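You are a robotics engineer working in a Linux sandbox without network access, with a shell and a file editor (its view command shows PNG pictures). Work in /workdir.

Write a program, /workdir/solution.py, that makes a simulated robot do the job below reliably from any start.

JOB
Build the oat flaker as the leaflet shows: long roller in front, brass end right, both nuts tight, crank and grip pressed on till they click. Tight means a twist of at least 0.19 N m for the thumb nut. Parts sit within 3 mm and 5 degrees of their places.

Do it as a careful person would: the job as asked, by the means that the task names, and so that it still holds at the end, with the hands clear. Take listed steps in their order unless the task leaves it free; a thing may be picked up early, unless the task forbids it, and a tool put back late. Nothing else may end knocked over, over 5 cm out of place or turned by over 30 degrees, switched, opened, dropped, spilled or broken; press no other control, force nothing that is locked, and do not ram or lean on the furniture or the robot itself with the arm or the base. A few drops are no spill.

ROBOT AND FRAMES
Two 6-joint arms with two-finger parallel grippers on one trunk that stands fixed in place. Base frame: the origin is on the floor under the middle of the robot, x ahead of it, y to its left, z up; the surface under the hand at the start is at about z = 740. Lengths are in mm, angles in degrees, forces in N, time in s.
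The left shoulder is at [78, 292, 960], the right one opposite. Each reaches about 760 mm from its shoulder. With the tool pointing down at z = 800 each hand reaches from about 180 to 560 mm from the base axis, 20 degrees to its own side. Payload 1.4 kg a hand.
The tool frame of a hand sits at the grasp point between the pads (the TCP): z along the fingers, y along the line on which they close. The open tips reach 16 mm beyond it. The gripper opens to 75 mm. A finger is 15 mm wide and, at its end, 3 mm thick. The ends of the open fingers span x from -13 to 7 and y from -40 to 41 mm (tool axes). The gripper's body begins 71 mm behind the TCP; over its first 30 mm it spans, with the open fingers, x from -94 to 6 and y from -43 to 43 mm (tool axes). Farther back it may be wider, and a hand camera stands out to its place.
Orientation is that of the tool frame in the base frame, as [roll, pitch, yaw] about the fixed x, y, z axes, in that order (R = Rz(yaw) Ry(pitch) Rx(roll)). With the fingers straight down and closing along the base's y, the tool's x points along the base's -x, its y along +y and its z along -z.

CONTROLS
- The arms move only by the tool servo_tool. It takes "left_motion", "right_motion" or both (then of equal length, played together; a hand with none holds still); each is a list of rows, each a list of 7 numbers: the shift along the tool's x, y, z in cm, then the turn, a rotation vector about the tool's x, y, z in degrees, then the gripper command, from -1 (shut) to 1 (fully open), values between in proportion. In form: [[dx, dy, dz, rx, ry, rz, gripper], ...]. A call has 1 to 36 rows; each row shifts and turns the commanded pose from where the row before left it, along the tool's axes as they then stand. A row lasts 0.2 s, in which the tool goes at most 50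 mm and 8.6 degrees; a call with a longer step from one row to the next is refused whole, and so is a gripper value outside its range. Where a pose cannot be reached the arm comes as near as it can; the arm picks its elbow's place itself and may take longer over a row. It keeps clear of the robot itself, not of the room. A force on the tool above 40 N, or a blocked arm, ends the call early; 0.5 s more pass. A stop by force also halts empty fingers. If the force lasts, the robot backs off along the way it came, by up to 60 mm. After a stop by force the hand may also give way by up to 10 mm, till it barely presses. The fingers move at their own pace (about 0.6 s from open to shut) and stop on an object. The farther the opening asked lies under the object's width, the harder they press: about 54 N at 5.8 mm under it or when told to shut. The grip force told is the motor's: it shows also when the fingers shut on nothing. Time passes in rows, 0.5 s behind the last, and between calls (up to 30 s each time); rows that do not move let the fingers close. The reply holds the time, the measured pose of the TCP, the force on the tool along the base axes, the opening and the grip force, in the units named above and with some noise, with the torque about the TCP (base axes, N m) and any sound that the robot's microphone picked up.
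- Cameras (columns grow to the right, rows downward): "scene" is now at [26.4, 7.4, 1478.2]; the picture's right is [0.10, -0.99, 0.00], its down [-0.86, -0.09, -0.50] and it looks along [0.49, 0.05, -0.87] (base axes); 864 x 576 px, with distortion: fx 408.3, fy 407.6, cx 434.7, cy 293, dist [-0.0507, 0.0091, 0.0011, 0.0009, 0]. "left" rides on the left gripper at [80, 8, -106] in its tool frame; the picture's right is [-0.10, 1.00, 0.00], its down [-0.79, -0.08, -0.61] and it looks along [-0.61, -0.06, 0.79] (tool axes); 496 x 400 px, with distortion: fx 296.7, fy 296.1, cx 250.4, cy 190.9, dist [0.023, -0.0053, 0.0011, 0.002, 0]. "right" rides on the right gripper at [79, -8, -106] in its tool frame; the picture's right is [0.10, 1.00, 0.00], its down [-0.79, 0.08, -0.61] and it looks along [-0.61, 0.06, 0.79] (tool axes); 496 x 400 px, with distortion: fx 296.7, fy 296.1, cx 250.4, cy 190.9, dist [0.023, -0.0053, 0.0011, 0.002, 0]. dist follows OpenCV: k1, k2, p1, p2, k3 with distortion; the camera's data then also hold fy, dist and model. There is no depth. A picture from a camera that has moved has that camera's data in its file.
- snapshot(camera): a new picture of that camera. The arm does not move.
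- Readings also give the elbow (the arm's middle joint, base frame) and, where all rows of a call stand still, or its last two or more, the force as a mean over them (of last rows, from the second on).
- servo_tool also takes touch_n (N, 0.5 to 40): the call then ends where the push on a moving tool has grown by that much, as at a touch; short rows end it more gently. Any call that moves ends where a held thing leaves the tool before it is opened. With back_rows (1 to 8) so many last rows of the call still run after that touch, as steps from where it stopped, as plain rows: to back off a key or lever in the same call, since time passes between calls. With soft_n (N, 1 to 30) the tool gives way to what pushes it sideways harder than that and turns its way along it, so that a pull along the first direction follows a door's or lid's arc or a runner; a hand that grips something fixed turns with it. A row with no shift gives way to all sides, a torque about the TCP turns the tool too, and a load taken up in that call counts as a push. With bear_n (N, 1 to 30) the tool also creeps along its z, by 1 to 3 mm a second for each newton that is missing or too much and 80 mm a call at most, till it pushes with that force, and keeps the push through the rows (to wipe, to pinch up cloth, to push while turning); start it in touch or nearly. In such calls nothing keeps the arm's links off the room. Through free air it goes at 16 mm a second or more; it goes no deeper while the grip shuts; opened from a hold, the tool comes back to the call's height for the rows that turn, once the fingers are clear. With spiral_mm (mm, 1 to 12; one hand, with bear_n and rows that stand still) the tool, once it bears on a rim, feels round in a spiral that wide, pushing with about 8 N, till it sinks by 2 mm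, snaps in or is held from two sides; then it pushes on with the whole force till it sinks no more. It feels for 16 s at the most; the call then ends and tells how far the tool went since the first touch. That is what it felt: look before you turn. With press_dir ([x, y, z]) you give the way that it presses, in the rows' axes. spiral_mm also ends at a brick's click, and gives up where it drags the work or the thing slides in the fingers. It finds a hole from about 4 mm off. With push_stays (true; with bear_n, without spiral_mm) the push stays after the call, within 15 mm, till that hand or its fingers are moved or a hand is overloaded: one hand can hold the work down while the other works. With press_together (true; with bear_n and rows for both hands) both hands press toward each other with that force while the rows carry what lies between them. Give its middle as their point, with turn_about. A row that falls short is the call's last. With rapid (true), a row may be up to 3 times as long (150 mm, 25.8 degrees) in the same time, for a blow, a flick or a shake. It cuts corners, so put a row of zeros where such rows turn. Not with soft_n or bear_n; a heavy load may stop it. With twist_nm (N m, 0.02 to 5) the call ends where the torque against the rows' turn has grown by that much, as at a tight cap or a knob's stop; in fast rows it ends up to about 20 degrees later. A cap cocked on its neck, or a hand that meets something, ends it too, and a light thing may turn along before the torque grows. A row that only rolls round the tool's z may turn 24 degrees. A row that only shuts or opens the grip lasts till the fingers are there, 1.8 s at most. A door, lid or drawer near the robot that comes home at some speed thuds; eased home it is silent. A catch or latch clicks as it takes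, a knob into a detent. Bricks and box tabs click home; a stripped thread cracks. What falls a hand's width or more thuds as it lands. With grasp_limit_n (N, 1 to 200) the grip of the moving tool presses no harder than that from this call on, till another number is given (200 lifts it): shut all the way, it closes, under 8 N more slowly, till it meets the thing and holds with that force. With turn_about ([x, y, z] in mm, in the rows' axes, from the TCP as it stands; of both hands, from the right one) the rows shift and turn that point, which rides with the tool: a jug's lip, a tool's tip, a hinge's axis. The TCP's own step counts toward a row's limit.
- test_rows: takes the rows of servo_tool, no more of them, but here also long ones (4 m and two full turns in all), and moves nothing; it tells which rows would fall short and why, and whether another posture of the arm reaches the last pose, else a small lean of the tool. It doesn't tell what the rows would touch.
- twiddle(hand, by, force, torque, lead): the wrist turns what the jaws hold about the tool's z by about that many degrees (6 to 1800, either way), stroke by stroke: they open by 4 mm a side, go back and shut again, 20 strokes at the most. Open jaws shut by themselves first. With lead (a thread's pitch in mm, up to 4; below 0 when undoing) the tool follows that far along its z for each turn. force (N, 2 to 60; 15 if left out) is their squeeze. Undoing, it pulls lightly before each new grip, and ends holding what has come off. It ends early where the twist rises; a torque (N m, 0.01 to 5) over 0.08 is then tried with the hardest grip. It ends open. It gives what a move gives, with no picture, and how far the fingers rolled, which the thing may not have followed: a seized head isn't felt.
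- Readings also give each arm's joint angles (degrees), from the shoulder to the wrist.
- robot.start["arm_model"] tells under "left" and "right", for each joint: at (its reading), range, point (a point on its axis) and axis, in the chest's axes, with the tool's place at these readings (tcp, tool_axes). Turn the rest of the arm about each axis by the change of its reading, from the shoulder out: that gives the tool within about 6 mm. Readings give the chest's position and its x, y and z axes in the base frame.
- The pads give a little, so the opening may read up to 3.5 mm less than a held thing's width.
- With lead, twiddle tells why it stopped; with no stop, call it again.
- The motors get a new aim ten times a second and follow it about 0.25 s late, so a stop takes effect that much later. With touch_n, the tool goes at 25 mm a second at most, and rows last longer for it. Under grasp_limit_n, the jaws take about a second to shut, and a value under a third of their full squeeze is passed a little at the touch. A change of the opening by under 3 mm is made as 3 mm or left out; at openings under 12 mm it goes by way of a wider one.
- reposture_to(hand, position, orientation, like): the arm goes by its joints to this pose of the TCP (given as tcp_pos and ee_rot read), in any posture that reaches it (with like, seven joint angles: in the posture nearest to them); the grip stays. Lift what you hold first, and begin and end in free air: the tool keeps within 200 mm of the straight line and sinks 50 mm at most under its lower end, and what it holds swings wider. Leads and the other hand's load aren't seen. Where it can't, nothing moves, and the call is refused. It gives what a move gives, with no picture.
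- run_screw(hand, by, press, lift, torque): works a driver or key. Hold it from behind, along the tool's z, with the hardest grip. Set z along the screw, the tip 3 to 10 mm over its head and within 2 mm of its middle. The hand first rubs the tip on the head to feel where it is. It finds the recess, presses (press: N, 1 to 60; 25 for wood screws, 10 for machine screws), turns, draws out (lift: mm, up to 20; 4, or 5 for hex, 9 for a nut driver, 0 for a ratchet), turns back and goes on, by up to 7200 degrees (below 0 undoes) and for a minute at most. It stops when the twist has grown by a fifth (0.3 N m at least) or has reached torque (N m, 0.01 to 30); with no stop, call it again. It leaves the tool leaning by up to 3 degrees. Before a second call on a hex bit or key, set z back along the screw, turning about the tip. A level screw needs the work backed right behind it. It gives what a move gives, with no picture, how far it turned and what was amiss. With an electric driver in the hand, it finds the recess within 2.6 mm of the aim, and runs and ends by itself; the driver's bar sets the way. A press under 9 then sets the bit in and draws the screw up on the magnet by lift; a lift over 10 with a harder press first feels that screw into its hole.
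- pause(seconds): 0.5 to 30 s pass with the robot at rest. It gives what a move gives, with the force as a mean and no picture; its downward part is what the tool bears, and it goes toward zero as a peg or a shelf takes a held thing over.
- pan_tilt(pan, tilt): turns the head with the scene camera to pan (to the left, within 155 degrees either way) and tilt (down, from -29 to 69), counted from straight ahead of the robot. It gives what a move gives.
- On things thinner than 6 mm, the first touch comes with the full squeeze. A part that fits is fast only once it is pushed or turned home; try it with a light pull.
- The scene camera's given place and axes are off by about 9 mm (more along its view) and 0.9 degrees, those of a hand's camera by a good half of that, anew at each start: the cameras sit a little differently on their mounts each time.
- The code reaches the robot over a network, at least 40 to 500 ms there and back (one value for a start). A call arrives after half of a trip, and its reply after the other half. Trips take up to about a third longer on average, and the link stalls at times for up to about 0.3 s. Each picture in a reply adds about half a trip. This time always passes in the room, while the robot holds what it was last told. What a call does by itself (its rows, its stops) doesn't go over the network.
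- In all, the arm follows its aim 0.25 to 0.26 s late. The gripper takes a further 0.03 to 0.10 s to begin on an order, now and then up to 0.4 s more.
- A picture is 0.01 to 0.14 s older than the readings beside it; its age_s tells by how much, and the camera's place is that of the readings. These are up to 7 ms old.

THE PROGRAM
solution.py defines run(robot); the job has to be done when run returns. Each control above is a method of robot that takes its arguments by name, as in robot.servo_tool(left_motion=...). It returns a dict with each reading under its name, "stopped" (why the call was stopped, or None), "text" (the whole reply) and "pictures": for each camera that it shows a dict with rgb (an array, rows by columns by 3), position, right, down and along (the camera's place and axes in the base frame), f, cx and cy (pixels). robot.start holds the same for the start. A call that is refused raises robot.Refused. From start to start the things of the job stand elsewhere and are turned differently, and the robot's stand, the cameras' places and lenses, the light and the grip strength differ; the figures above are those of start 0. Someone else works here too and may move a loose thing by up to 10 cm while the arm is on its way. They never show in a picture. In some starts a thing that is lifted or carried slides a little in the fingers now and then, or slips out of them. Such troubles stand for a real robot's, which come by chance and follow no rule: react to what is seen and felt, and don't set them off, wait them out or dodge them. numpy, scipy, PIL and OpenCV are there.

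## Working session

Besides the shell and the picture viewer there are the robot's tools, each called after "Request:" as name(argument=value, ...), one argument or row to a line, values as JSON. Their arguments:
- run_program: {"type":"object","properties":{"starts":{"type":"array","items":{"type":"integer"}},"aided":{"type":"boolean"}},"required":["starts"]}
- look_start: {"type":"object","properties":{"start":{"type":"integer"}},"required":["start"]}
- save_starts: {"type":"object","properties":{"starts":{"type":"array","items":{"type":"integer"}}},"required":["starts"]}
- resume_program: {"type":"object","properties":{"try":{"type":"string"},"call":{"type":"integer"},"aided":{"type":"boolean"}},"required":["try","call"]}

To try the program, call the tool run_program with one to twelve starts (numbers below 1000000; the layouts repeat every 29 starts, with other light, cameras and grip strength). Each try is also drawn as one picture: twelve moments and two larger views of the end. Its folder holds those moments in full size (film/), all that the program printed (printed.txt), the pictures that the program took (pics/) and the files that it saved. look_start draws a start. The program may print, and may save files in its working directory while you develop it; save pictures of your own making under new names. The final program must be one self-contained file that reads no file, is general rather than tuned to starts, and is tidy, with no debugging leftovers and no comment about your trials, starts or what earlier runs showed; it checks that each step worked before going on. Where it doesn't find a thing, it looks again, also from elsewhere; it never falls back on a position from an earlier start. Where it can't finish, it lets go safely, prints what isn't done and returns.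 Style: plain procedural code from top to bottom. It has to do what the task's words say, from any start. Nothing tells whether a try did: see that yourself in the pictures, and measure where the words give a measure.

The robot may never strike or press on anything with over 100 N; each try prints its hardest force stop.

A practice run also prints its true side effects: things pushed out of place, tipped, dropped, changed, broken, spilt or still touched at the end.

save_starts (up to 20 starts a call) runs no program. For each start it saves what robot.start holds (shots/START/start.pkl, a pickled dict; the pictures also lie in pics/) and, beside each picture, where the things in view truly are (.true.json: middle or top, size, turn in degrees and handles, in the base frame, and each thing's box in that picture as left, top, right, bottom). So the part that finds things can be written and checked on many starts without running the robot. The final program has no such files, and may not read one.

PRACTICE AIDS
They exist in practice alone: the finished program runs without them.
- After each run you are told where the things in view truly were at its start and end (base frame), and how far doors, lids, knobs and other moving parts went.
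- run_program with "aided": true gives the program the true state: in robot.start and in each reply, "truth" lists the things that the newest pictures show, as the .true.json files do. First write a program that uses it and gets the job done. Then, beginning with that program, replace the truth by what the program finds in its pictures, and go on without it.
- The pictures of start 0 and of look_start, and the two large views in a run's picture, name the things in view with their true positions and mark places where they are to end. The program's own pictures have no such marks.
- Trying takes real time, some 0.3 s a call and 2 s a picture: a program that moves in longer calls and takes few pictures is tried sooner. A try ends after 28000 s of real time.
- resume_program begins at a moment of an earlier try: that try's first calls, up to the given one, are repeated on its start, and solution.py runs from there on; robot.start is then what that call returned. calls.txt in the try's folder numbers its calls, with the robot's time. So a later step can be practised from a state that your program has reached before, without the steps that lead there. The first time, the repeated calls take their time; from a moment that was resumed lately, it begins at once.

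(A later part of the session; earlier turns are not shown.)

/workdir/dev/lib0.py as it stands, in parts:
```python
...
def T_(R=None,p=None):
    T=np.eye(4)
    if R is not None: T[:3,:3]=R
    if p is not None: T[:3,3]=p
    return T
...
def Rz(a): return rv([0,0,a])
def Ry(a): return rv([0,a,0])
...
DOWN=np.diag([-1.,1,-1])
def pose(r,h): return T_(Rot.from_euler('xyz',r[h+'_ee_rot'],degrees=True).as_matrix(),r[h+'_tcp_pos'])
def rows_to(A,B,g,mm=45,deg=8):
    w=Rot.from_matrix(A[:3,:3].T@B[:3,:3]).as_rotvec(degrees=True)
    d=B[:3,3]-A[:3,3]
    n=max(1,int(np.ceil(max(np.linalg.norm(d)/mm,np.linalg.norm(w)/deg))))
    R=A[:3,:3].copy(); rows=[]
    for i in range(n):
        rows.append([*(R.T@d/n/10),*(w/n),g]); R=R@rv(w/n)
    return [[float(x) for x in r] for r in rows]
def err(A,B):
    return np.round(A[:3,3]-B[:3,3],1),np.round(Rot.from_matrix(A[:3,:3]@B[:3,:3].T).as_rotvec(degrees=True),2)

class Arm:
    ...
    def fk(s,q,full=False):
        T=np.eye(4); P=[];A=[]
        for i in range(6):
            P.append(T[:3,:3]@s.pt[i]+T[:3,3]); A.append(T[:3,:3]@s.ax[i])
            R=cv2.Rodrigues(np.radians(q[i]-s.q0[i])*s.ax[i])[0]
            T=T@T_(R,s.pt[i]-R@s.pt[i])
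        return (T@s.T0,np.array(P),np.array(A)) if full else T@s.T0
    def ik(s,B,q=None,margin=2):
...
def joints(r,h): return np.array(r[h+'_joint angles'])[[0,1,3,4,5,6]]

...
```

Request:
run_program(
  starts=[10],
  aided=true,
)

```text
start 10: the program ran to its end; ended at 31 s after 26 calls; force stops 0; side effects: none; picture: runs/004_start10/film.png
truly, at the start (base frame, mm): flaker base middle [525.0, 200.0, 815.0], turned -90.0 degrees; flaker cheek middle [556.0, 358.0, 792.0], turned -86.0 degrees; bearing keeper middle [615.0, 588.0, 752.0], turned 173.0 degrees; bronze bearing middle [460.0, 396.0, 755.0], turned 119.0 degrees; bronze bearing middle [627.0, 261.0, 755.0], turned -142.0 degrees; flaker cheek middle [582.0, 422.0, 792.0], turned -94.0 degrees; bearing keeper middle [772.0, 472.0, 752.0], turned -3.0 degrees; bronze bearing middle [344.0, 308.0, 755.0], turned -13.0 degrees; bronze bearing middle [344.0, 64.0, 755.0], turned -5.0 degrees; long roller middle [414.0, 518.0, 768.0], turned 174.0 degrees; short roller middle [485.0, 523.0, 768.0], turned 174.0 degrees; flaker deck middle [594.0, -12.0, 744.0], turned -90.0 degrees; flaker hopper middle [628.0, -242.0, 784.0], turned -2.0 degrees; flaker hopper lid middle [425.0, -129.0, 757.0], turned -90.0 degrees; flake box middle [404.0, -20.0, 762.0], turned -82.0 degrees; thumb nut middle [397.0, 257.0, 748.0], turned -112.0 degrees
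truly, at the end (base frame, mm): flaker base middle [525.0, 200.0, 815.0], turned -90.0 degrees; flaker cheek middle [556.0, 358.0, 792.0], turned -86.0 degrees; bearing keeper middle [615.0, 588.0, 752.0], turned 173.0 degrees; bronze bearing middle [460.0, 396.0, 755.0], turned 119.0 degrees; bronze bearing middle [627.0, 261.0, 755.0], turned -142.0 degrees; flaker cheek middle [582.0, 422.0, 792.0], turned -94.0 degrees; bearing keeper middle [772.0, 472.0, 752.0], turned -3.0 degrees; bronze bearing middle [344.0, 308.0, 755.0], turned -13.0 degrees; bronze bearing middle [344.0, 64.0, 755.0], turned -5.0 degrees; long roller middle [414.0, 518.0, 768.0], turned 174.0 degrees; short roller middle [485.0, 523.0, 768.0], turned 174.0 degrees; flaker deck middle [594.0, -12.0, 744.0], turned -90.0 degrees; flaker hopper middle [628.0, -242.0, 784.0], turned -2.0 degrees; flaker hopper lid middle [425.0, -129.0, 757.0], turned -90.0 degrees; flake box middle [404.0, -20.0, 762.0], turned -82.0 degrees; thumb nut middle [397.0, 257.0, 748.0], turned -112.0 degrees
, 15.6]), array([-0.03, -1.9 , -0.28])) None [-11.3, 0.5, -1.6] [-0.6, 70.0, 0.0, 34.2, 33.9, 90.4, 0.6]
time_s: 11.0
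left_tcp_pos: [708.1, 307.1, 840.6]
left_ee_rot: [-179.9, 41.9, -178.6]
left_ft_force: [-11.3, 0.5, -1.6]
left_torque: [0.07, -0.09, 0.0]
left_grip_width: 74.9
left_gripper_force: 0.1
left_joint angles: [-0.6, 70.0, 0.0, 34.2, 33.9, 90.4, 0.6]
left_elbow: [328.0, 303.0, 1050.0]
right_tcp_pos: [293.8, -415.5, 960.3]
right_ee_rot: [-179.2, 0.2, 179.9]
right_ft_force: [-0.8, 0.0, -0.5]
right_torque: [0.0, 0.02, 0.01]
right_grip_width: 74.9
right_gripper_force: 0.0
right_joint angles: [-22.2, 5.9, 0.0, 102.8, 70.8, 90.7, -22.2]
right_elbow: [103.9, -318.0, 1223.0]
left joints allow a turn about the tool's z of: [120.0, -120.0]
chest position: [0.1, 0.1, 960.2]
chest axes: [[1.0, 0.0, 0.0], [0.0, 1.0, 0.0], [0.0, 0.0, 1.0]]
head pan, tilt: [11.8, 50.6]
left 0.5 0.15 180 40 [694.16516208 172.61832561 829.39810423]
4 t 12.7 (array([1.1, 0.8, 2.8]), array([-0.24, -0.06,  0.36])) None [-11.1, 2.5, -0.2] [11.3, 74.8, 0.0, 25.5, 39.6, 90.4, 0.9]
8 t 15.3 (array([ 1.5,  1.9, -1.3]), array([ 0.18,  0.2 , -0.02])) None [-1.1, -1.1, -3.0] [-0.2, 13.5, 0.0, 81.5, 60.2, 90.0, -0.3]
5 t 16.9 (array([ 5.4, -0.6,  5.1]), array([ 0. , -0.6,  0.3])) None [-2.2, -1.1, -0.5] [-27.5, 11.2, 0.0, 93.3, 75.0, 89.7, -27.2]
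6 t 18.8 (array([-4.4, -1. , -0.1]), array([-0.09,  0.4 ,  0.06])) None [-5.8, -2.2, -4.2] [16.9, 9.1, 0.0, 86.3, 60.9, 97.0, 15.4]
right 0.8 0.72 210 75 [737.8536379   15.79222329 949.31328384]
9 t 21.6 (array([-0.3, -0.7, -0.1]), array([ 0.07,  0.36, -0.59])) None [-4.8, -2.5, -0.5] [25.2, 77.2, 0.0, 18.2, 9.8, 91.3, 0.6]
right 0.8 0.42 190 65 [713.72068752  24.30716265 882.86993665]
2 t 22.9 (array([ 1.9, -2. ,  0.8]), array([ 0.36, -0.27, -0.3 ])) None [7.4, 4.1, -1.3] [26.3, 78.0, 0.0, 23.8, 12.8, 90.6, 0.5]
right 0.8 0.15 190 55 [677.82083837  25.71713497 820.43661837]
2 t 24.2 (array([-0.2, -2.5,  0.7]), array([-0.06, -0.14, -0.21])) None [12.1, 5.6, -2.2] [27.8, 75.0, 0.0, 36.3, 13.5, 90.7, 0.4]
right 0.6 0.42 200 75 [702.08222095  98.89241562 870.33962849]
3 t 25.9 (array([ 1.1, -1.9,  3.1]), array([ 0.25,  0.03, -0.17])) None [4.1, 2.6, -1.4] [31.8, 84.6, 0.0, 20.7, -0.4, 90.6, 0.4]
10 t 28.9 (array([-2. ,  0. , -1.7]), array([-0.27,  0.3 ,  0.37])) None [-3.5, -1.1, -3.7] [15.7, 16.2, 0.0, 78.0, 61.9, 96.5, 13.8]
7 t 30.9 (array([2. , 0.1, 1.6]), array([-0. , -0.6, -0.1])) None [-4.5, 2.8, -1.4] [-27.8, 10.6, 0.0, 94.8, 74.1, 89.7, -27.7]
```

```bash
cd /workdir; cat > dev/mont.py <<'E'
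import sys,cv2,numpy as np
# usage: mont.py cols scale rot files...
cols=int(sys.argv[1]); sc=float(sys.argv[2]); rot=int(sys.argv[3]); ims=[]
for f in sys.argv[4:]:
    im=cv2.imread(f)
    if rot and im.shape[1]==496: im=im[::-1,::-1].copy()
    im=cv2.resize(im,None,fx=sc,fy=sc,interpolation=cv2.INTER_CUBIC if sc>1 else cv2.INTER_AREA)
    cv2.putText(im,f.split('/')[-1][:-4],(3,14),0,.45,(255,0,255),1); ims.append(im)
H=max(i.shape[0] for i in ims); W=max(i.shape[1] for i in ims)
rows=(len(ims)+cols-1)//cols; M=np.zeros((rows*H,cols*W,3),np.uint8)
for k,i in enumerate(ims): M[k//cols*H:k//cols*H+i.shape[0],k%cols*W:k%cols*W+i.shape[1]]=i
cv2.imwrite('/tmp/m.png',M)
E
ls runs/004_start10/pics/*.png; python3 dev/mont.py 3 1 1 $(ls runs/004_start10/pics/*.png | grep -v 000_ | head -9)
```

```text
runs/004_start10/pics/000_left.png
runs/004_start10/pics/000_right.png
runs/004_start10/pics/000_scene.png
runs/004_start10/pics/003_left.png
runs/004_start10/pics/006_left.png
runs/004_start10/pics/008_left.png
runs/004_start10/pics/010_left.png
runs/004_start10/pics/013_left.png
runs/004_start10/pics/015_left.png
runs/004_start10/pics/021_right.png
runs/004_start10/pics/024_right.png
runs/004_start10/pics/026_right.png
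runs/004_start10/pics/028_right.png
```

View /tmp/m.png

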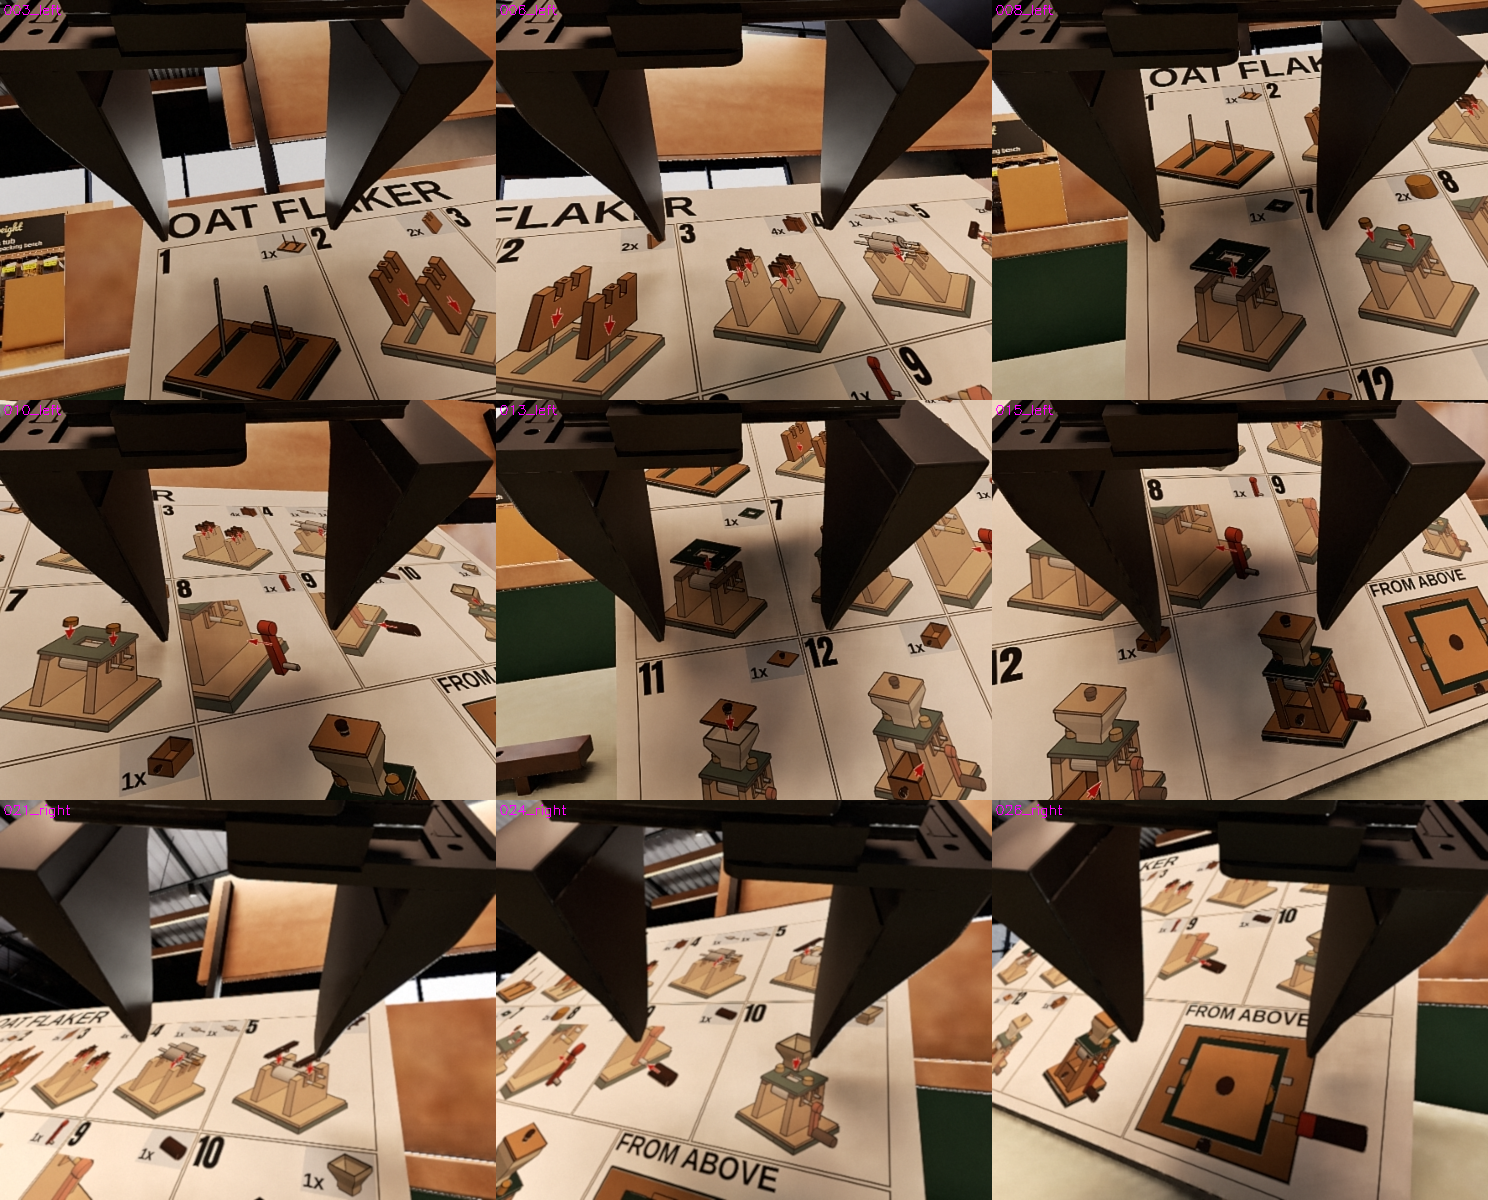

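```bash
cd /workdir
python3 - <<'E'
import cv2,numpy as np
def cr(n,x0,y0,x1,y1):
    im=cv2.imread('runs/004_start10/pics/%s.png'%n)[::-1,::-1][y0:y1,x0:x1].astype(float)
    im=np.clip(255*(im/255)**.7*1.1,0,255).astype(np.uint8)
    return cv2.resize(im,(480,480),interpolation=cv2.INTER_LANCZOS4)
a=[cr('006_left',0,240,160,400),cr('006_left',205,230,335,360),cr('006_left',365,210,485,330),cr('010_left',170,180,330,340),cr('015_left',230,195,390,355),cr('026_right',150,200,380,400)]
cv2.imwrite('/tmp/m.png',np.vstack([np.hstack(a[:3]),np.hstack(a[3:])]))
E
```

```text
(no output)
```

View /tmp/m.png

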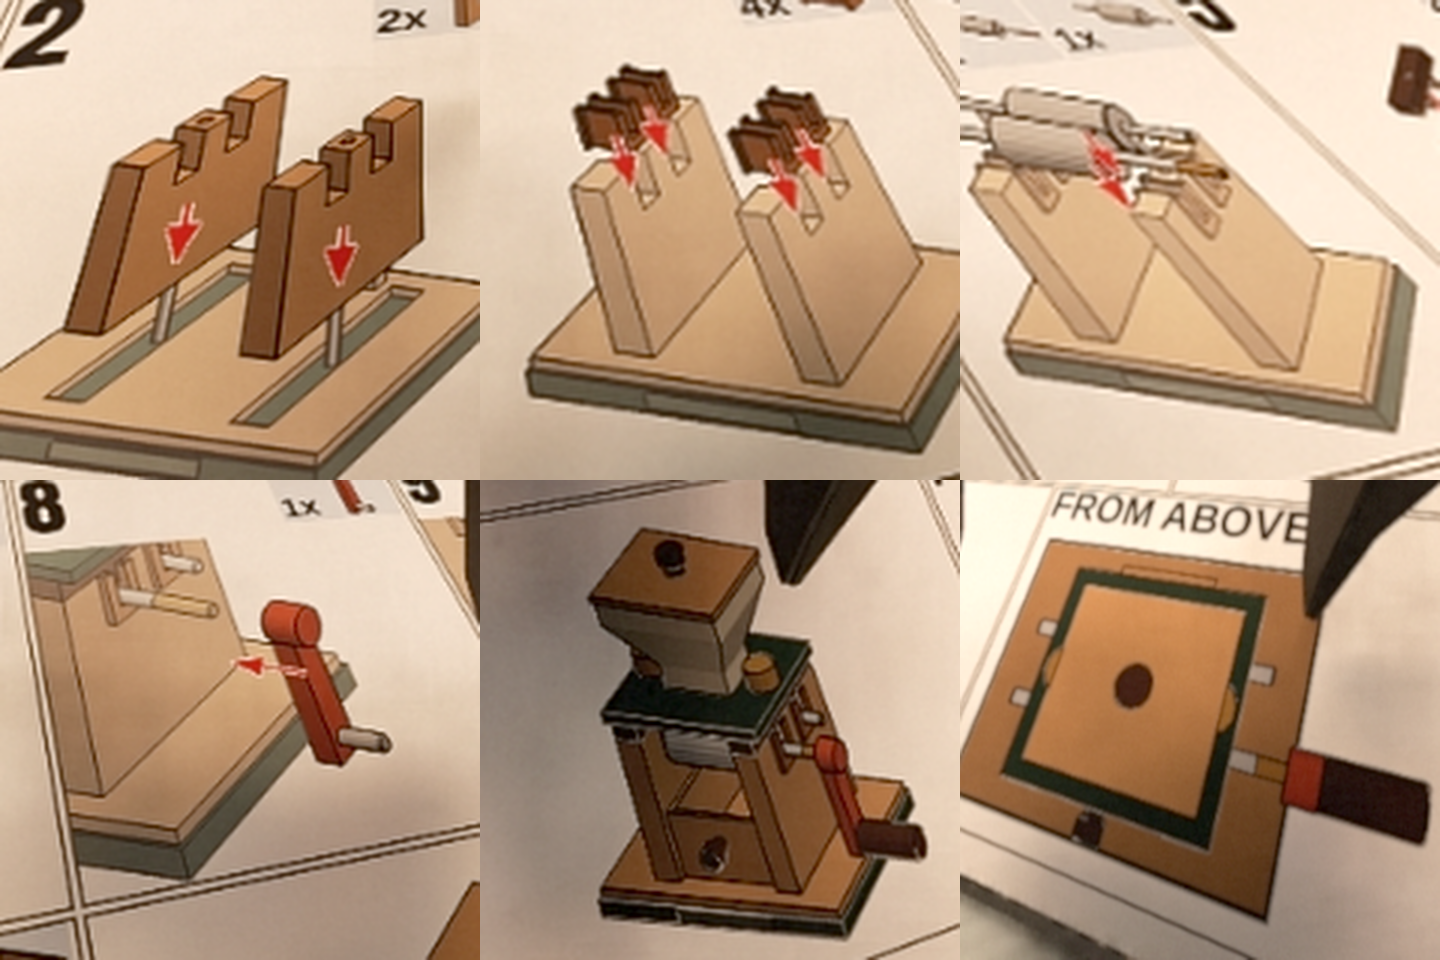

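```bash
cd /workdir/dev; cat > e1.py <<'E'
CAM={'left':np.array([80,8,-106.]),'right':np.array([79,-8,-106.])}
def run(robot):
    r=robot.start
    log=[]
    arms={h:Arm(r['arm_model'][h],np.array([0,0,960.])) for h in ('left','right')}
    cmd={h:pose(r,h) for h in arms}
    def go(h,B,g=1):
        nonlocal r
        q0=joints(r,h); q1=arms[h].ik(B)[0]
        n=int(max(np.abs(q1-q0).max()/5,np.linalg.norm(B[:3,3]-cmd[h][:3,3])/35,1))+1
        rows=[];A=cmd[h]
        for k in range(1,n+1):
            C=arms[h].fk(q0+(q1-q0)*k/n) if k<n else B
            rows+=rows_to(A,C,g);A=C
        for k in range(0,len(rows),36):
            r=robot.servo_tool(**{h+'_motion':rows[k:k+36]})
        cmd[h]=B
        e=err(pose(r,h),B)
        if np.linalg.norm(e[0])>15 or r['stopped']: print('short',e,r['stopped']); cmd[h]=pose(r,h)
    def snap(h,tag):
        s=robot.snapshot(camera=h); log.append(dict(tag=tag,h=h,pic=s['pictures'][h],truth=s['truth'],r={k:v for k,v in r.items() if k not in('pictures','text')}))
    def view(h,P,tag,zmin,opts):
        az=np.degrees(np.arctan2(P[1]-(300 if h=='left' else -300),P[0]-60))
        first=True
        for tilt,yaw in opts:
            best=None
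            for D in range(140,330,10):
                R=Rz(az+yaw)@Ry(-tilt)@DOWN
                d=R@Ry(-27)@np.array([0,0,1.])
                p=P-d*D-R@CAM[h]
                if p[2]<zmin or (p+R@CAM[h])[2]<zmin+40: continue
                if arms[h].ik(T_(R,p),margin=5)[1]<.5: best=T_(R,p);break
            if best is None: continue
            if first:
                C=cmd[h].copy(); C[2,3]=max(C[2,3],915); go(h,C)
                C=best.copy(); C[2,3]=max(C[2,3],915); go(h,C)
            first=False
            go(h,best); snap(h,tag)
    O=[(-25,0),(0,0),(30,0),(0,70),(0,-70),(-20,90),(-20,-90)]
    view('left',np.array([344,308,755.]),'bearing',795,O)
    view('left',np.array([397,257,748.]),'nut',790,O[:3])
    view('left',np.array([370,185,750.]),'grip',790,O)
    view('left',np.array([430,520,768.]),'roller',825,O)
    view('left',np.array([615,588,752.]),'keeper',800,[(10,0),(30,0),(50,0),(30,30),(30,-30)])
    view('left',np.array([556,370,825.]),'cheek',880,O+[(10,0),(20,30),(20,-30)])
    view('left',np.array([525,200,765.]),'base',915,O)
    view('left',np.array([525,240,885.]),'rod',915,O+[(20,0),(45,0)])
    C=cmd['left'].copy(); C[2,3]=950; go('left',C); go('left',T_(DOWN,[300,450,950]))
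    view('right',np.array([404,-20,762.]),'box',820,O)
    view('right',np.array([425,-129,757.]),'lid',805,O[:3])
    view('right',np.array([344,64,755.]),'bearing',795,O)
    view('right',np.array([594,-12,744.]),'deck',800,O+[(15,0)])
    view('right',np.array([590,-130,750.]),'crank',795,O+[(15,0),(45,0),(20,30),(20,-30)])
    view('right',np.array([628,-242,790.]),'hopper',860,O+[(15,0),(45,0)])
    pickle.dump((log,robot.start['arm_model']),open('log.pkl','wb'))
E
cat lib0.py e1.py > ../solution.py
```

```text
(no output)
```

Request:
run_program(
  starts=[10],
  aided=true,
)

```text
start 10: the program ran to its end; ended at 293 s after 144 calls; force stops 0; side effects: none; picture: runs/005_start10/film.png
truly, at the start (base frame, mm): flaker base middle [525.0, 200.0, 815.0], turned -90.0 degrees; flaker cheek middle [556.0, 358.0, 792.0], turned -86.0 degrees; bearing keeper middle [615.0, 588.0, 752.0], turned 173.0 degrees; bronze bearing middle [460.0, 396.0, 755.0], turned 119.0 degrees; bronze bearing middle [627.0, 261.0, 755.0], turned -142.0 degrees; flaker cheek middle [582.0, 422.0, 792.0], turned -94.0 degrees; bearing keeper middle [772.0, 472.0, 752.0], turned -3.0 degrees; bronze bearing middle [344.0, 308.0, 755.0], turned -13.0 degrees; bronze bearing middle [344.0, 64.0, 755.0], turned -5.0 degrees; long roller middle [414.0, 518.0, 768.0], turned 174.0 degrees; short roller middle [485.0, 523.0, 768.0], turned 174.0 degrees; flaker deck middle [594.0, -12.0, 744.0], turned -90.0 degrees; flaker hopper middle [628.0, -242.0, 784.0], turned -2.0 degrees; flaker hopper lid middle [425.0, -129.0, 757.0], turned -90.0 degrees; flake box middle [404.0, -20.0, 762.0], turned -82.0 degrees; thumb nut middle [397.0, 257.0, 748.0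], turned -112.0 degrees
truly, at the end (base frame, mm): flaker base middle [532.0, -29.0, 815.0], turned -99.0 degrees; flaker cheek middle [556.0, 358.0, 792.0], turned -86.0 degrees; bearing keeper middle [615.0, 588.0, 752.0], turned 173.0 degrees; bronze bearing middle [460.0, 396.0, 755.0], turned 119.0 degrees; bronze bearing middle [627.0, 261.0, 755.0], turned -142.0 degrees; flaker cheek middle [582.0, 422.0, 792.0], turned -94.0 degrees; bearing keeper middle [772.0, 472.0, 752.0], turned -3.0 degrees; bronze bearing middle [344.0, 308.0, 755.0], turned -13.0 degrees; bronze bearing middle [312.0, 51.0, 755.0], turned 30.0 degrees; long roller middle [414.0, 518.0, 768.0], turned 174.0 degrees; short roller middle [485.0, 523.0, 768.0], turned 174.0 degrees; flaker deck middle [661.0, -64.0, 744.0], turned -91.0 degrees; flaker hopper middle [636.0, -269.0, 785.0], turned 32.0 degrees; flaker hopper lid middle [438.0, -190.0, 757.0], turned -107.0 degrees; flake box middle [605.0, -176.0, 762.0], turned -133.0 degrees; thumb nut middle [416.0, 283.0, 748.0], turned -114.0 degrees
short (array([ 9.4, 22.7,  1.9]), array([-0.7 , -5.92, -0.27])) None
short (array([128.3, -46.3,   4. ]), array([-11.92, -32.06,   1.27])) None
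short (array([ 55.9, -13.4,  29.5]), array([ -3.  , -15.24,  -2.28])) None
short (array([ 14.7, -12.9,  -7.6]), array([ 0.96, -2.89, -4.71])) None
short (array([-78.6,  19. ,  11.2]), array([ 2.85, 18.88,  6.6 ])) None
short (array([-69.6, -26.1,  21.9]), array([-5.21, 13.18, -7.77])) None
short (array([63.3, 81.6,  9.9]), array([ 11.05, -13.34,  16.26])) None
short (array([-55.4, -85.9,  23.6]), array([-15.6 ,   7.47, -16.84])) None
short (array([89.1, 58.5,  9.5]), array([  3.37, -19.58,  19.49])) None
short (array([-26.2,  -2.1, -36.6]), array([ 9.45, 15.93, -8.34])) None
short (array([ 10.1, -16.7, -10.9]), array([-3.12, -2.39, -1.35])) None
short (array([-14.7,  -0.6,  -3.9]), array([ 1.83,  2.42, -3.67])) None
short (array([ -8.5,  -4.9, -29.7]), array([0.11, 0.6 , 0.42])) None
short (array([43. , 34.7, -1.8]), array([12.15, -9.62, -1.52])) None
short (array([-32.6,  22.4,  11. ]), array([2.76, 2.88, 5.3 ])) None
short (array([ 74.5, -43.8,  17.1]), array([ -0.88, -13.08, -13.45])) None
short (array([-52.6,  71.6,  20.8]), array([10.43,  2.65, 13.99])) None
short (array([  3. ,  -8.2, -98.1]), array([-6.27,  4.96, -2.6 ])) None
short (array([  8.4, -21.2,  56.9]), array([-1.93, -3.99, -2.22])) None
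short (array([ 9.9, -9.1, 24.6]), array([ 0.57, -1.62, -0.69])) None
short (array([ 14.4,  -4.6, -24.7]), array([ 0.63, -2.04, -1.55])) None
short (array([ -6.3,  -5. , -82.3]), array([-2.03,  2.11, -0.54])) None
short (array([-17.7,  23.8, -13.6]), array([-0.11,  5.15,  3.75])) None
short (array([  3.6, -11.1,  11. ]), array([-0.75, -0.77, -0.74])) None
short (array([-47.3, -21.2,  15.9]), array([-1.13,  9.93,  3.98])) None
short (array([ 49.8,   7.3, -10.1]), array([ 0.09, -9.23, -4.25])) None
short (array([ -7.7,   0.1, -27.1]), array([ 0.55, -1.12,  0.09])) None
```

```bash
cd /workdir; ls runs/005*/ ; ls runs/005*/pics/*.png | wc -l
```

```text
calls.txt
film
film.png
log.pkl
pics
printed.txt
solution.py
60
```

```bash
cd /workdir; python3 - <<'E'
import pickle,cv2,numpy as np
log,_=pickle.load(open('runs/005_start10/log.pkl','rb'))
print([(i,l['tag']) for i,l in enumerate(log)])
import os
os.makedirs('/tmp/a',exist_ok=True)
for i,l in enumerate(log): cv2.imwrite('/tmp/a/%02d.png'%i,l['pic']['rgb'][:,:,::-1])
E
python3 dev/mont.py 4 .8 1 /tmp/a/0[0-9].png /tmp/a/1[0-9].png
```

```text
[(0, 'bearing'), (1, 'bearing'), (2, 'bearing'), (3, 'bearing'), (4, 'bearing'), (5, 'bearing'), (6, 'bearing'), (7, 'nut'), (8, 'nut'), (9, 'grip'), (10, 'grip'), (11, 'grip'), (12, 'grip'), (13, 'grip'), (14, 'grip'), (15, 'grip'), (16, 'roller'), (17, 'roller'), (18, 'roller'), (19, 'roller'), (20, 'roller'), (21, 'roller'), (22, 'keeper'), (23, 'keeper'), (24, 'keeper'), (25, 'cheek'), (26, 'cheek'), (27, 'cheek'), (28, 'cheek'), (29, 'base'), (30, 'base'), (31, 'rod'), (32, 'rod'), (33, 'rod'), (34, 'box'), (35, 'box'), (36, 'box'), (37, 'box'), (38, 'box'), (39, 'box'), (40, 'lid'), (41, 'lid'), (42, 'bearing'), (43, 'bearing'), (44, 'bearing'), (45, 'bearing'), (46, 'bearing'),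 (47, 'bearing'), (48, 'deck'), (49, 'deck'), (50, 'crank'), (51, 'crank'), (52, 'crank'), (53, 'crank'), (54, 'crank'), (55, 'hopper'), (56, 'hopper')]
```

View /tmp/m.png

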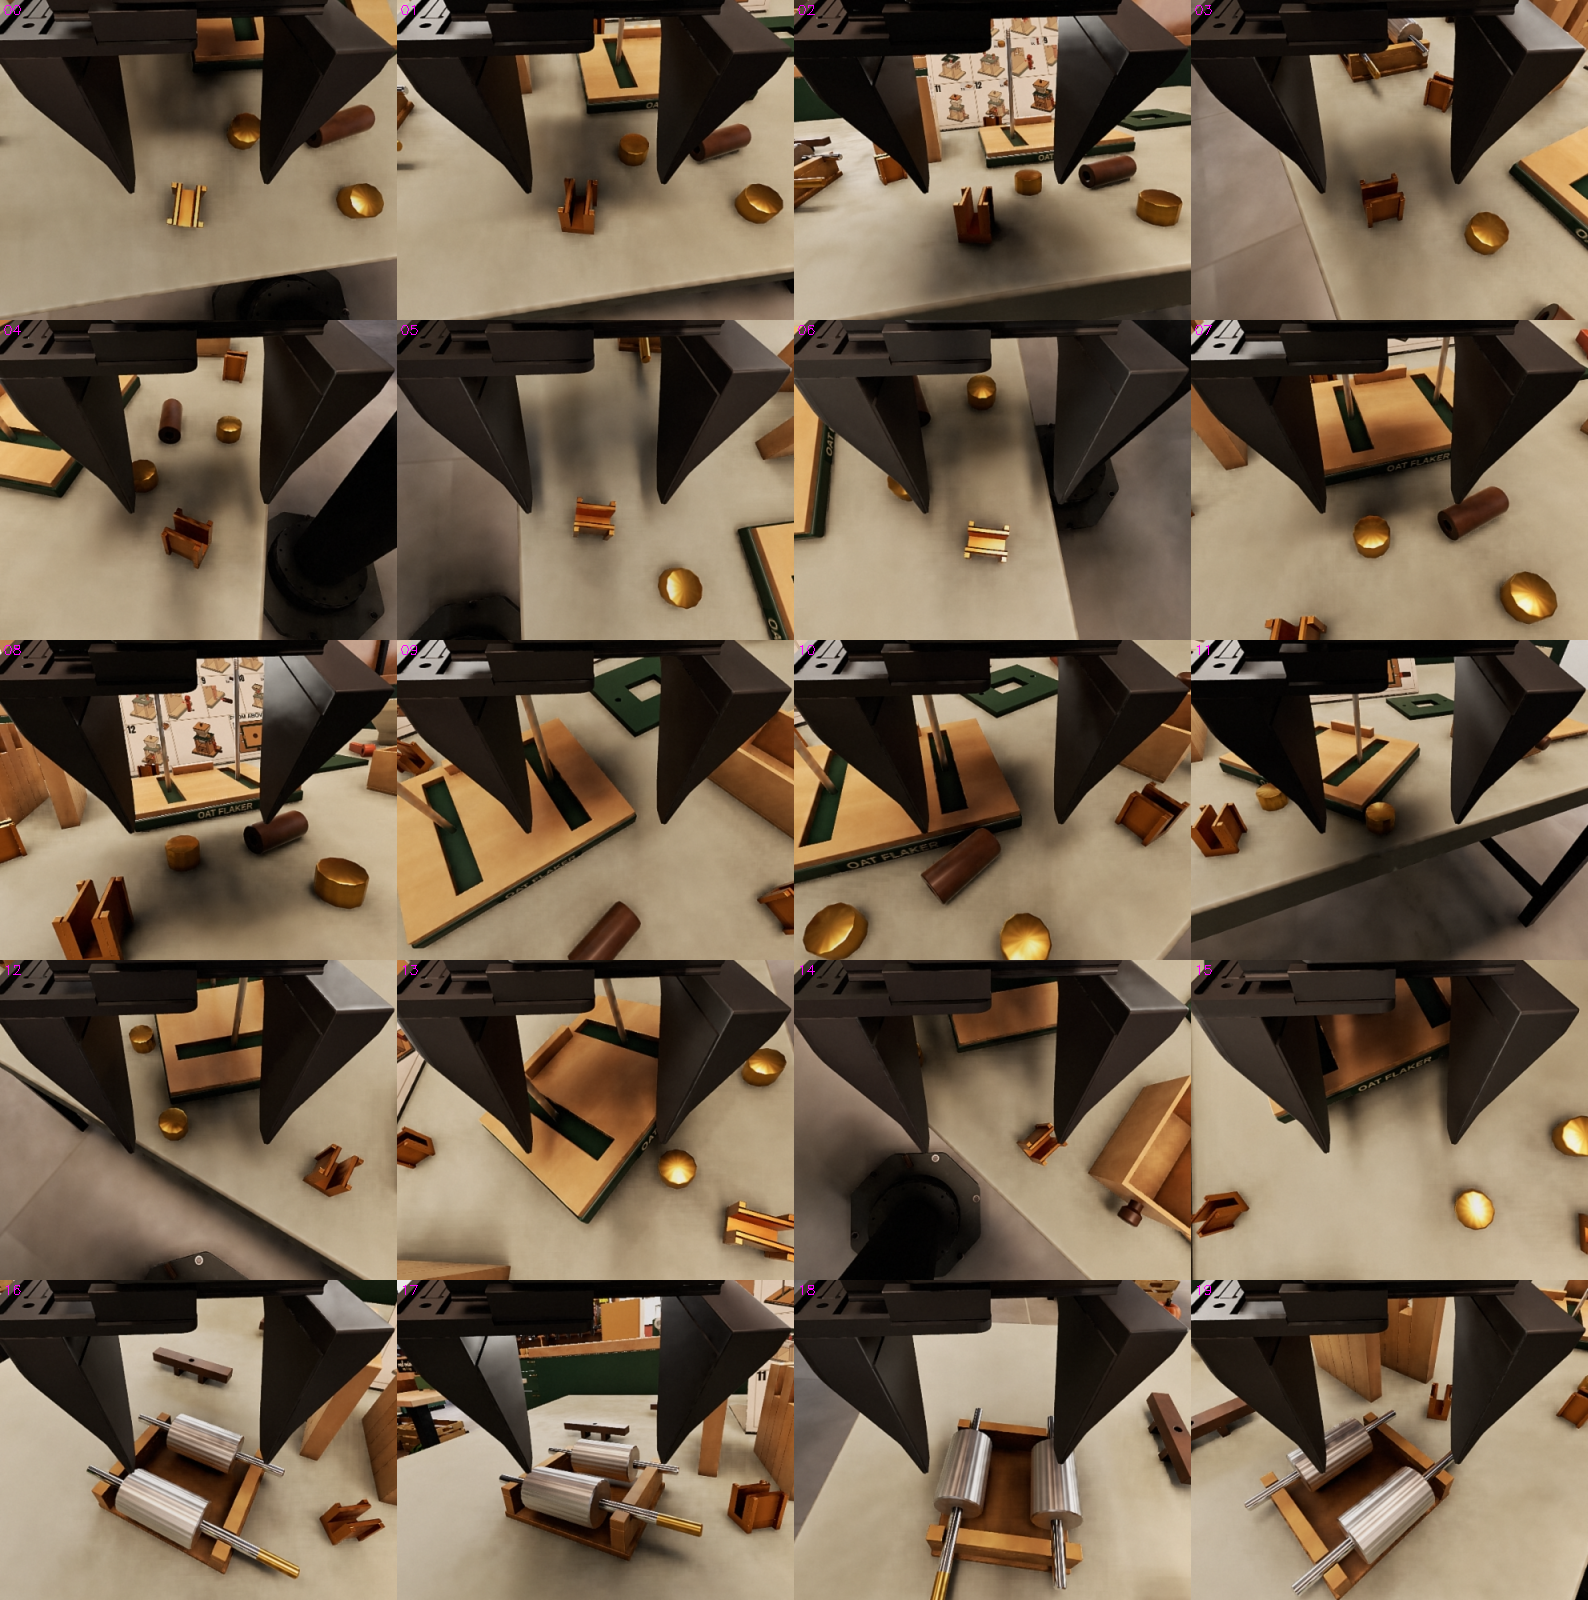

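```bash
cd /workdir; python3 dev/mont.py 4 .8 1 /tmp/a/{22,23,24,25,26,27,28,29,31,32,33,34,36,38,40,48,50,52,54,55}.png
```

```text
(no output)
```

View /tmp/m.png

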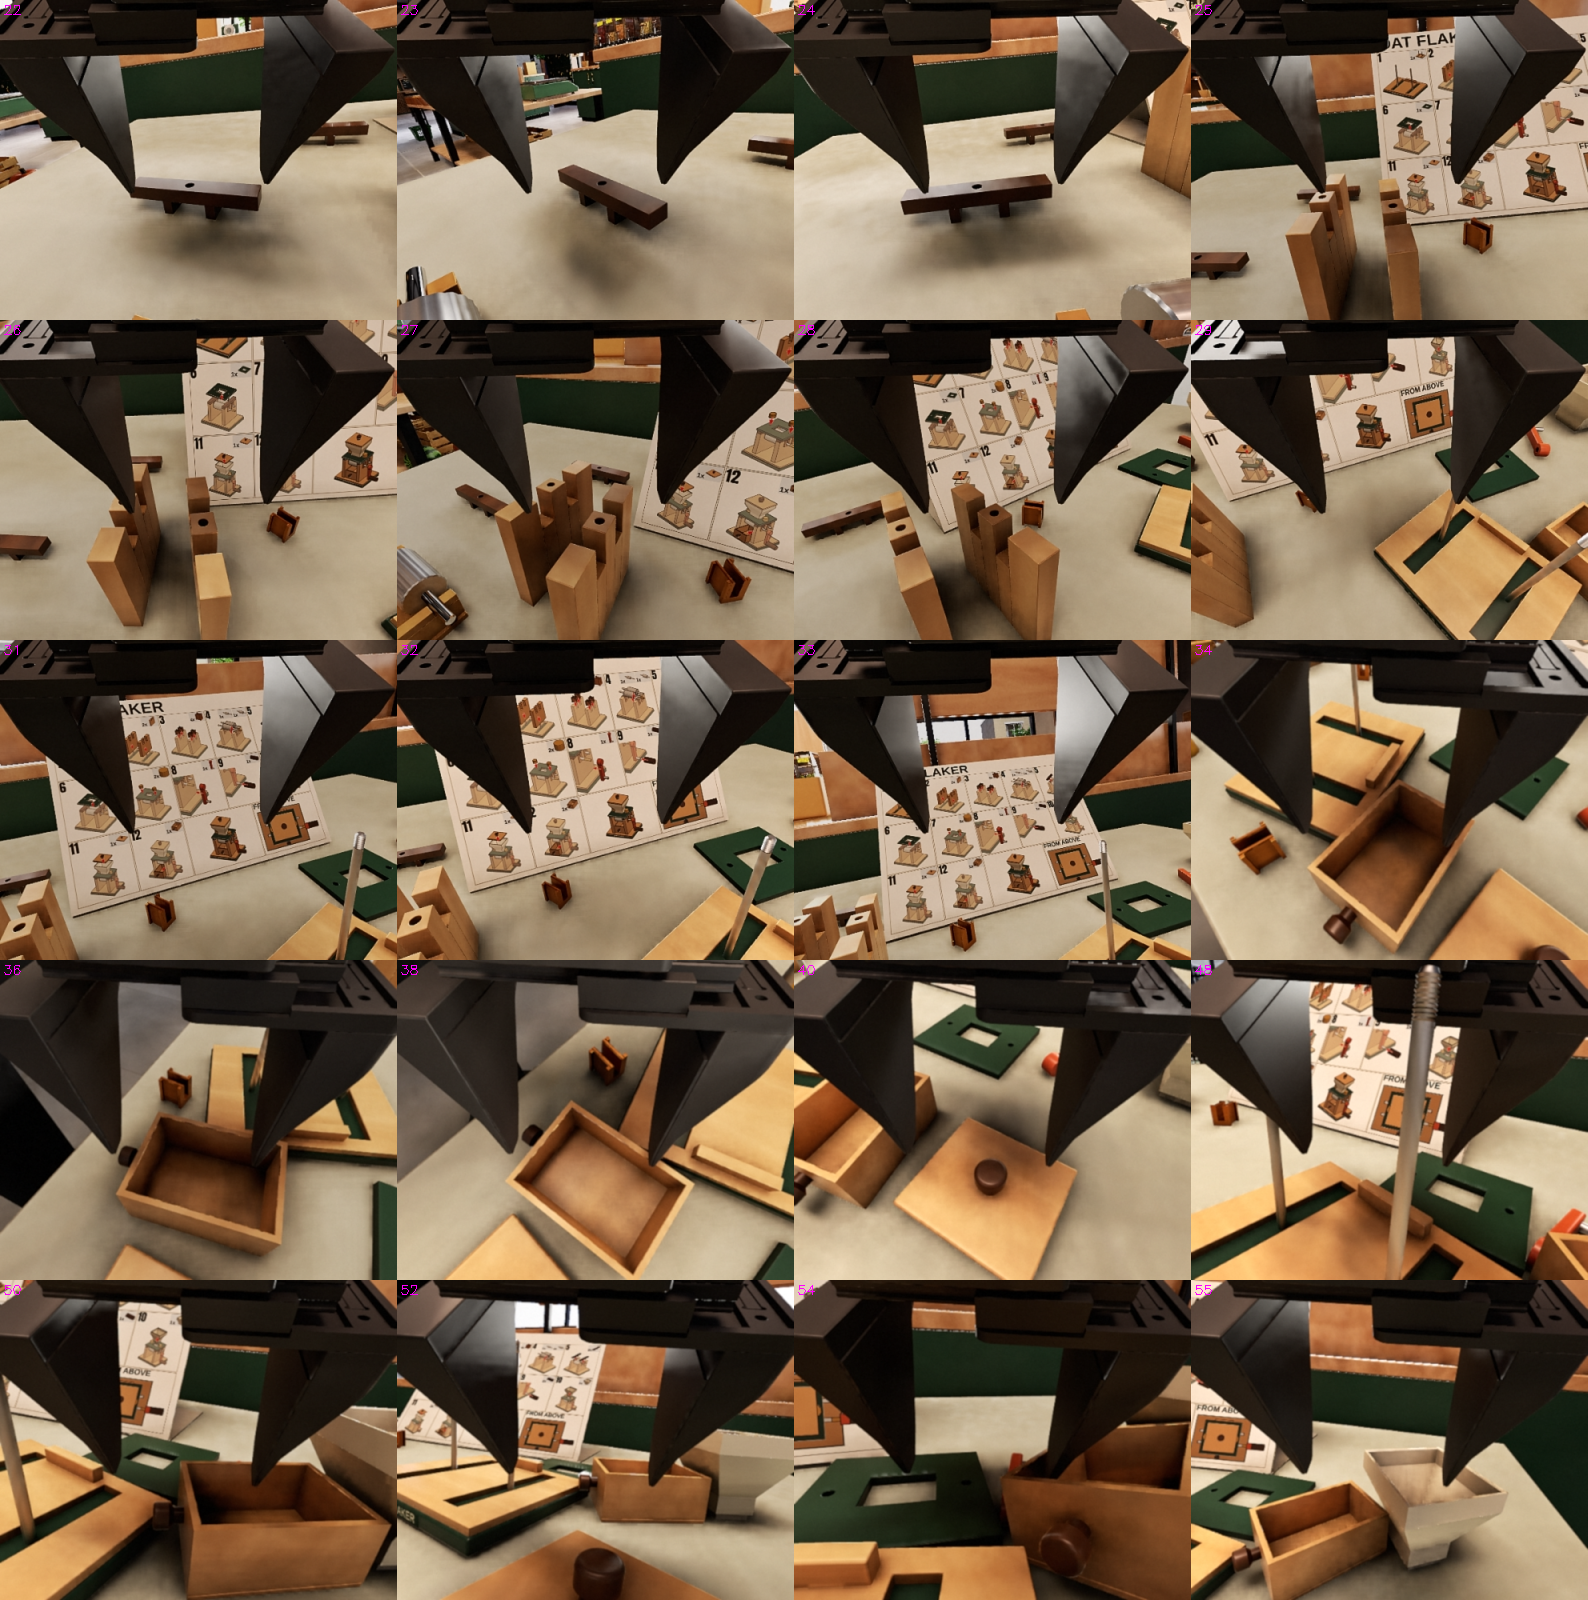

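```bash
cd /workdir
cat > dev/crop.py <<'E'
import sys,cv2,numpy as np
# crop.py cols out file:cx:cy:half ... (coords in 180-rotated picture for hand cams)
cols=int(sys.argv[1]); out=int(sys.argv[2]); ims=[]
for a in sys.argv[3:]:
    f,cx,cy,h=a.split(':'); cx,cy,h=int(cx),int(cy),int(h)
    im=cv2.imread(f)
    if im.shape[1]==496: im=im[::-1,::-1]
    im=cv2.copyMakeBorder(np.ascontiguousarray(im),200,200,200,200,cv2.BORDER_CONSTANT)[cy-h+200:cy+h+200,cx-h+200:cx+h+200]
    im=np.clip(255*(im/255.)**.7,0,255).astype(np.uint8)
    ims.append(cv2.resize(im,(out,out),interpolation=cv2.INTER_CUBIC))
while len(ims)%cols: ims.append(ims[0]*0)
cv2.imwrite('/tmp/m.png',np.vstack([np.hstack(ims[i:i+cols]) for i in range(0,len(ims),cols)]))
E
python3 dev/crop.py 4 360 /tmp/a/00.png:234:255:40 /tmp/a/01.png:226:257:42 /tmp/a/02.png:226:268:45 /tmp/a/08.png:115:345:58 /tmp/a/08.png:424:302:42 /tmp/a/04.png:212:127:36 /tmp/a/23.png:270:245:75 /tmp/a/48.png:295:40:45 /tmp/a/27.png:210:260:95 /tmp/a/55.png:305:285:95 /tmp/a/34.png:190:345:50 /tmp/a/17.png:300:280:90
```

```text
(no output)
```

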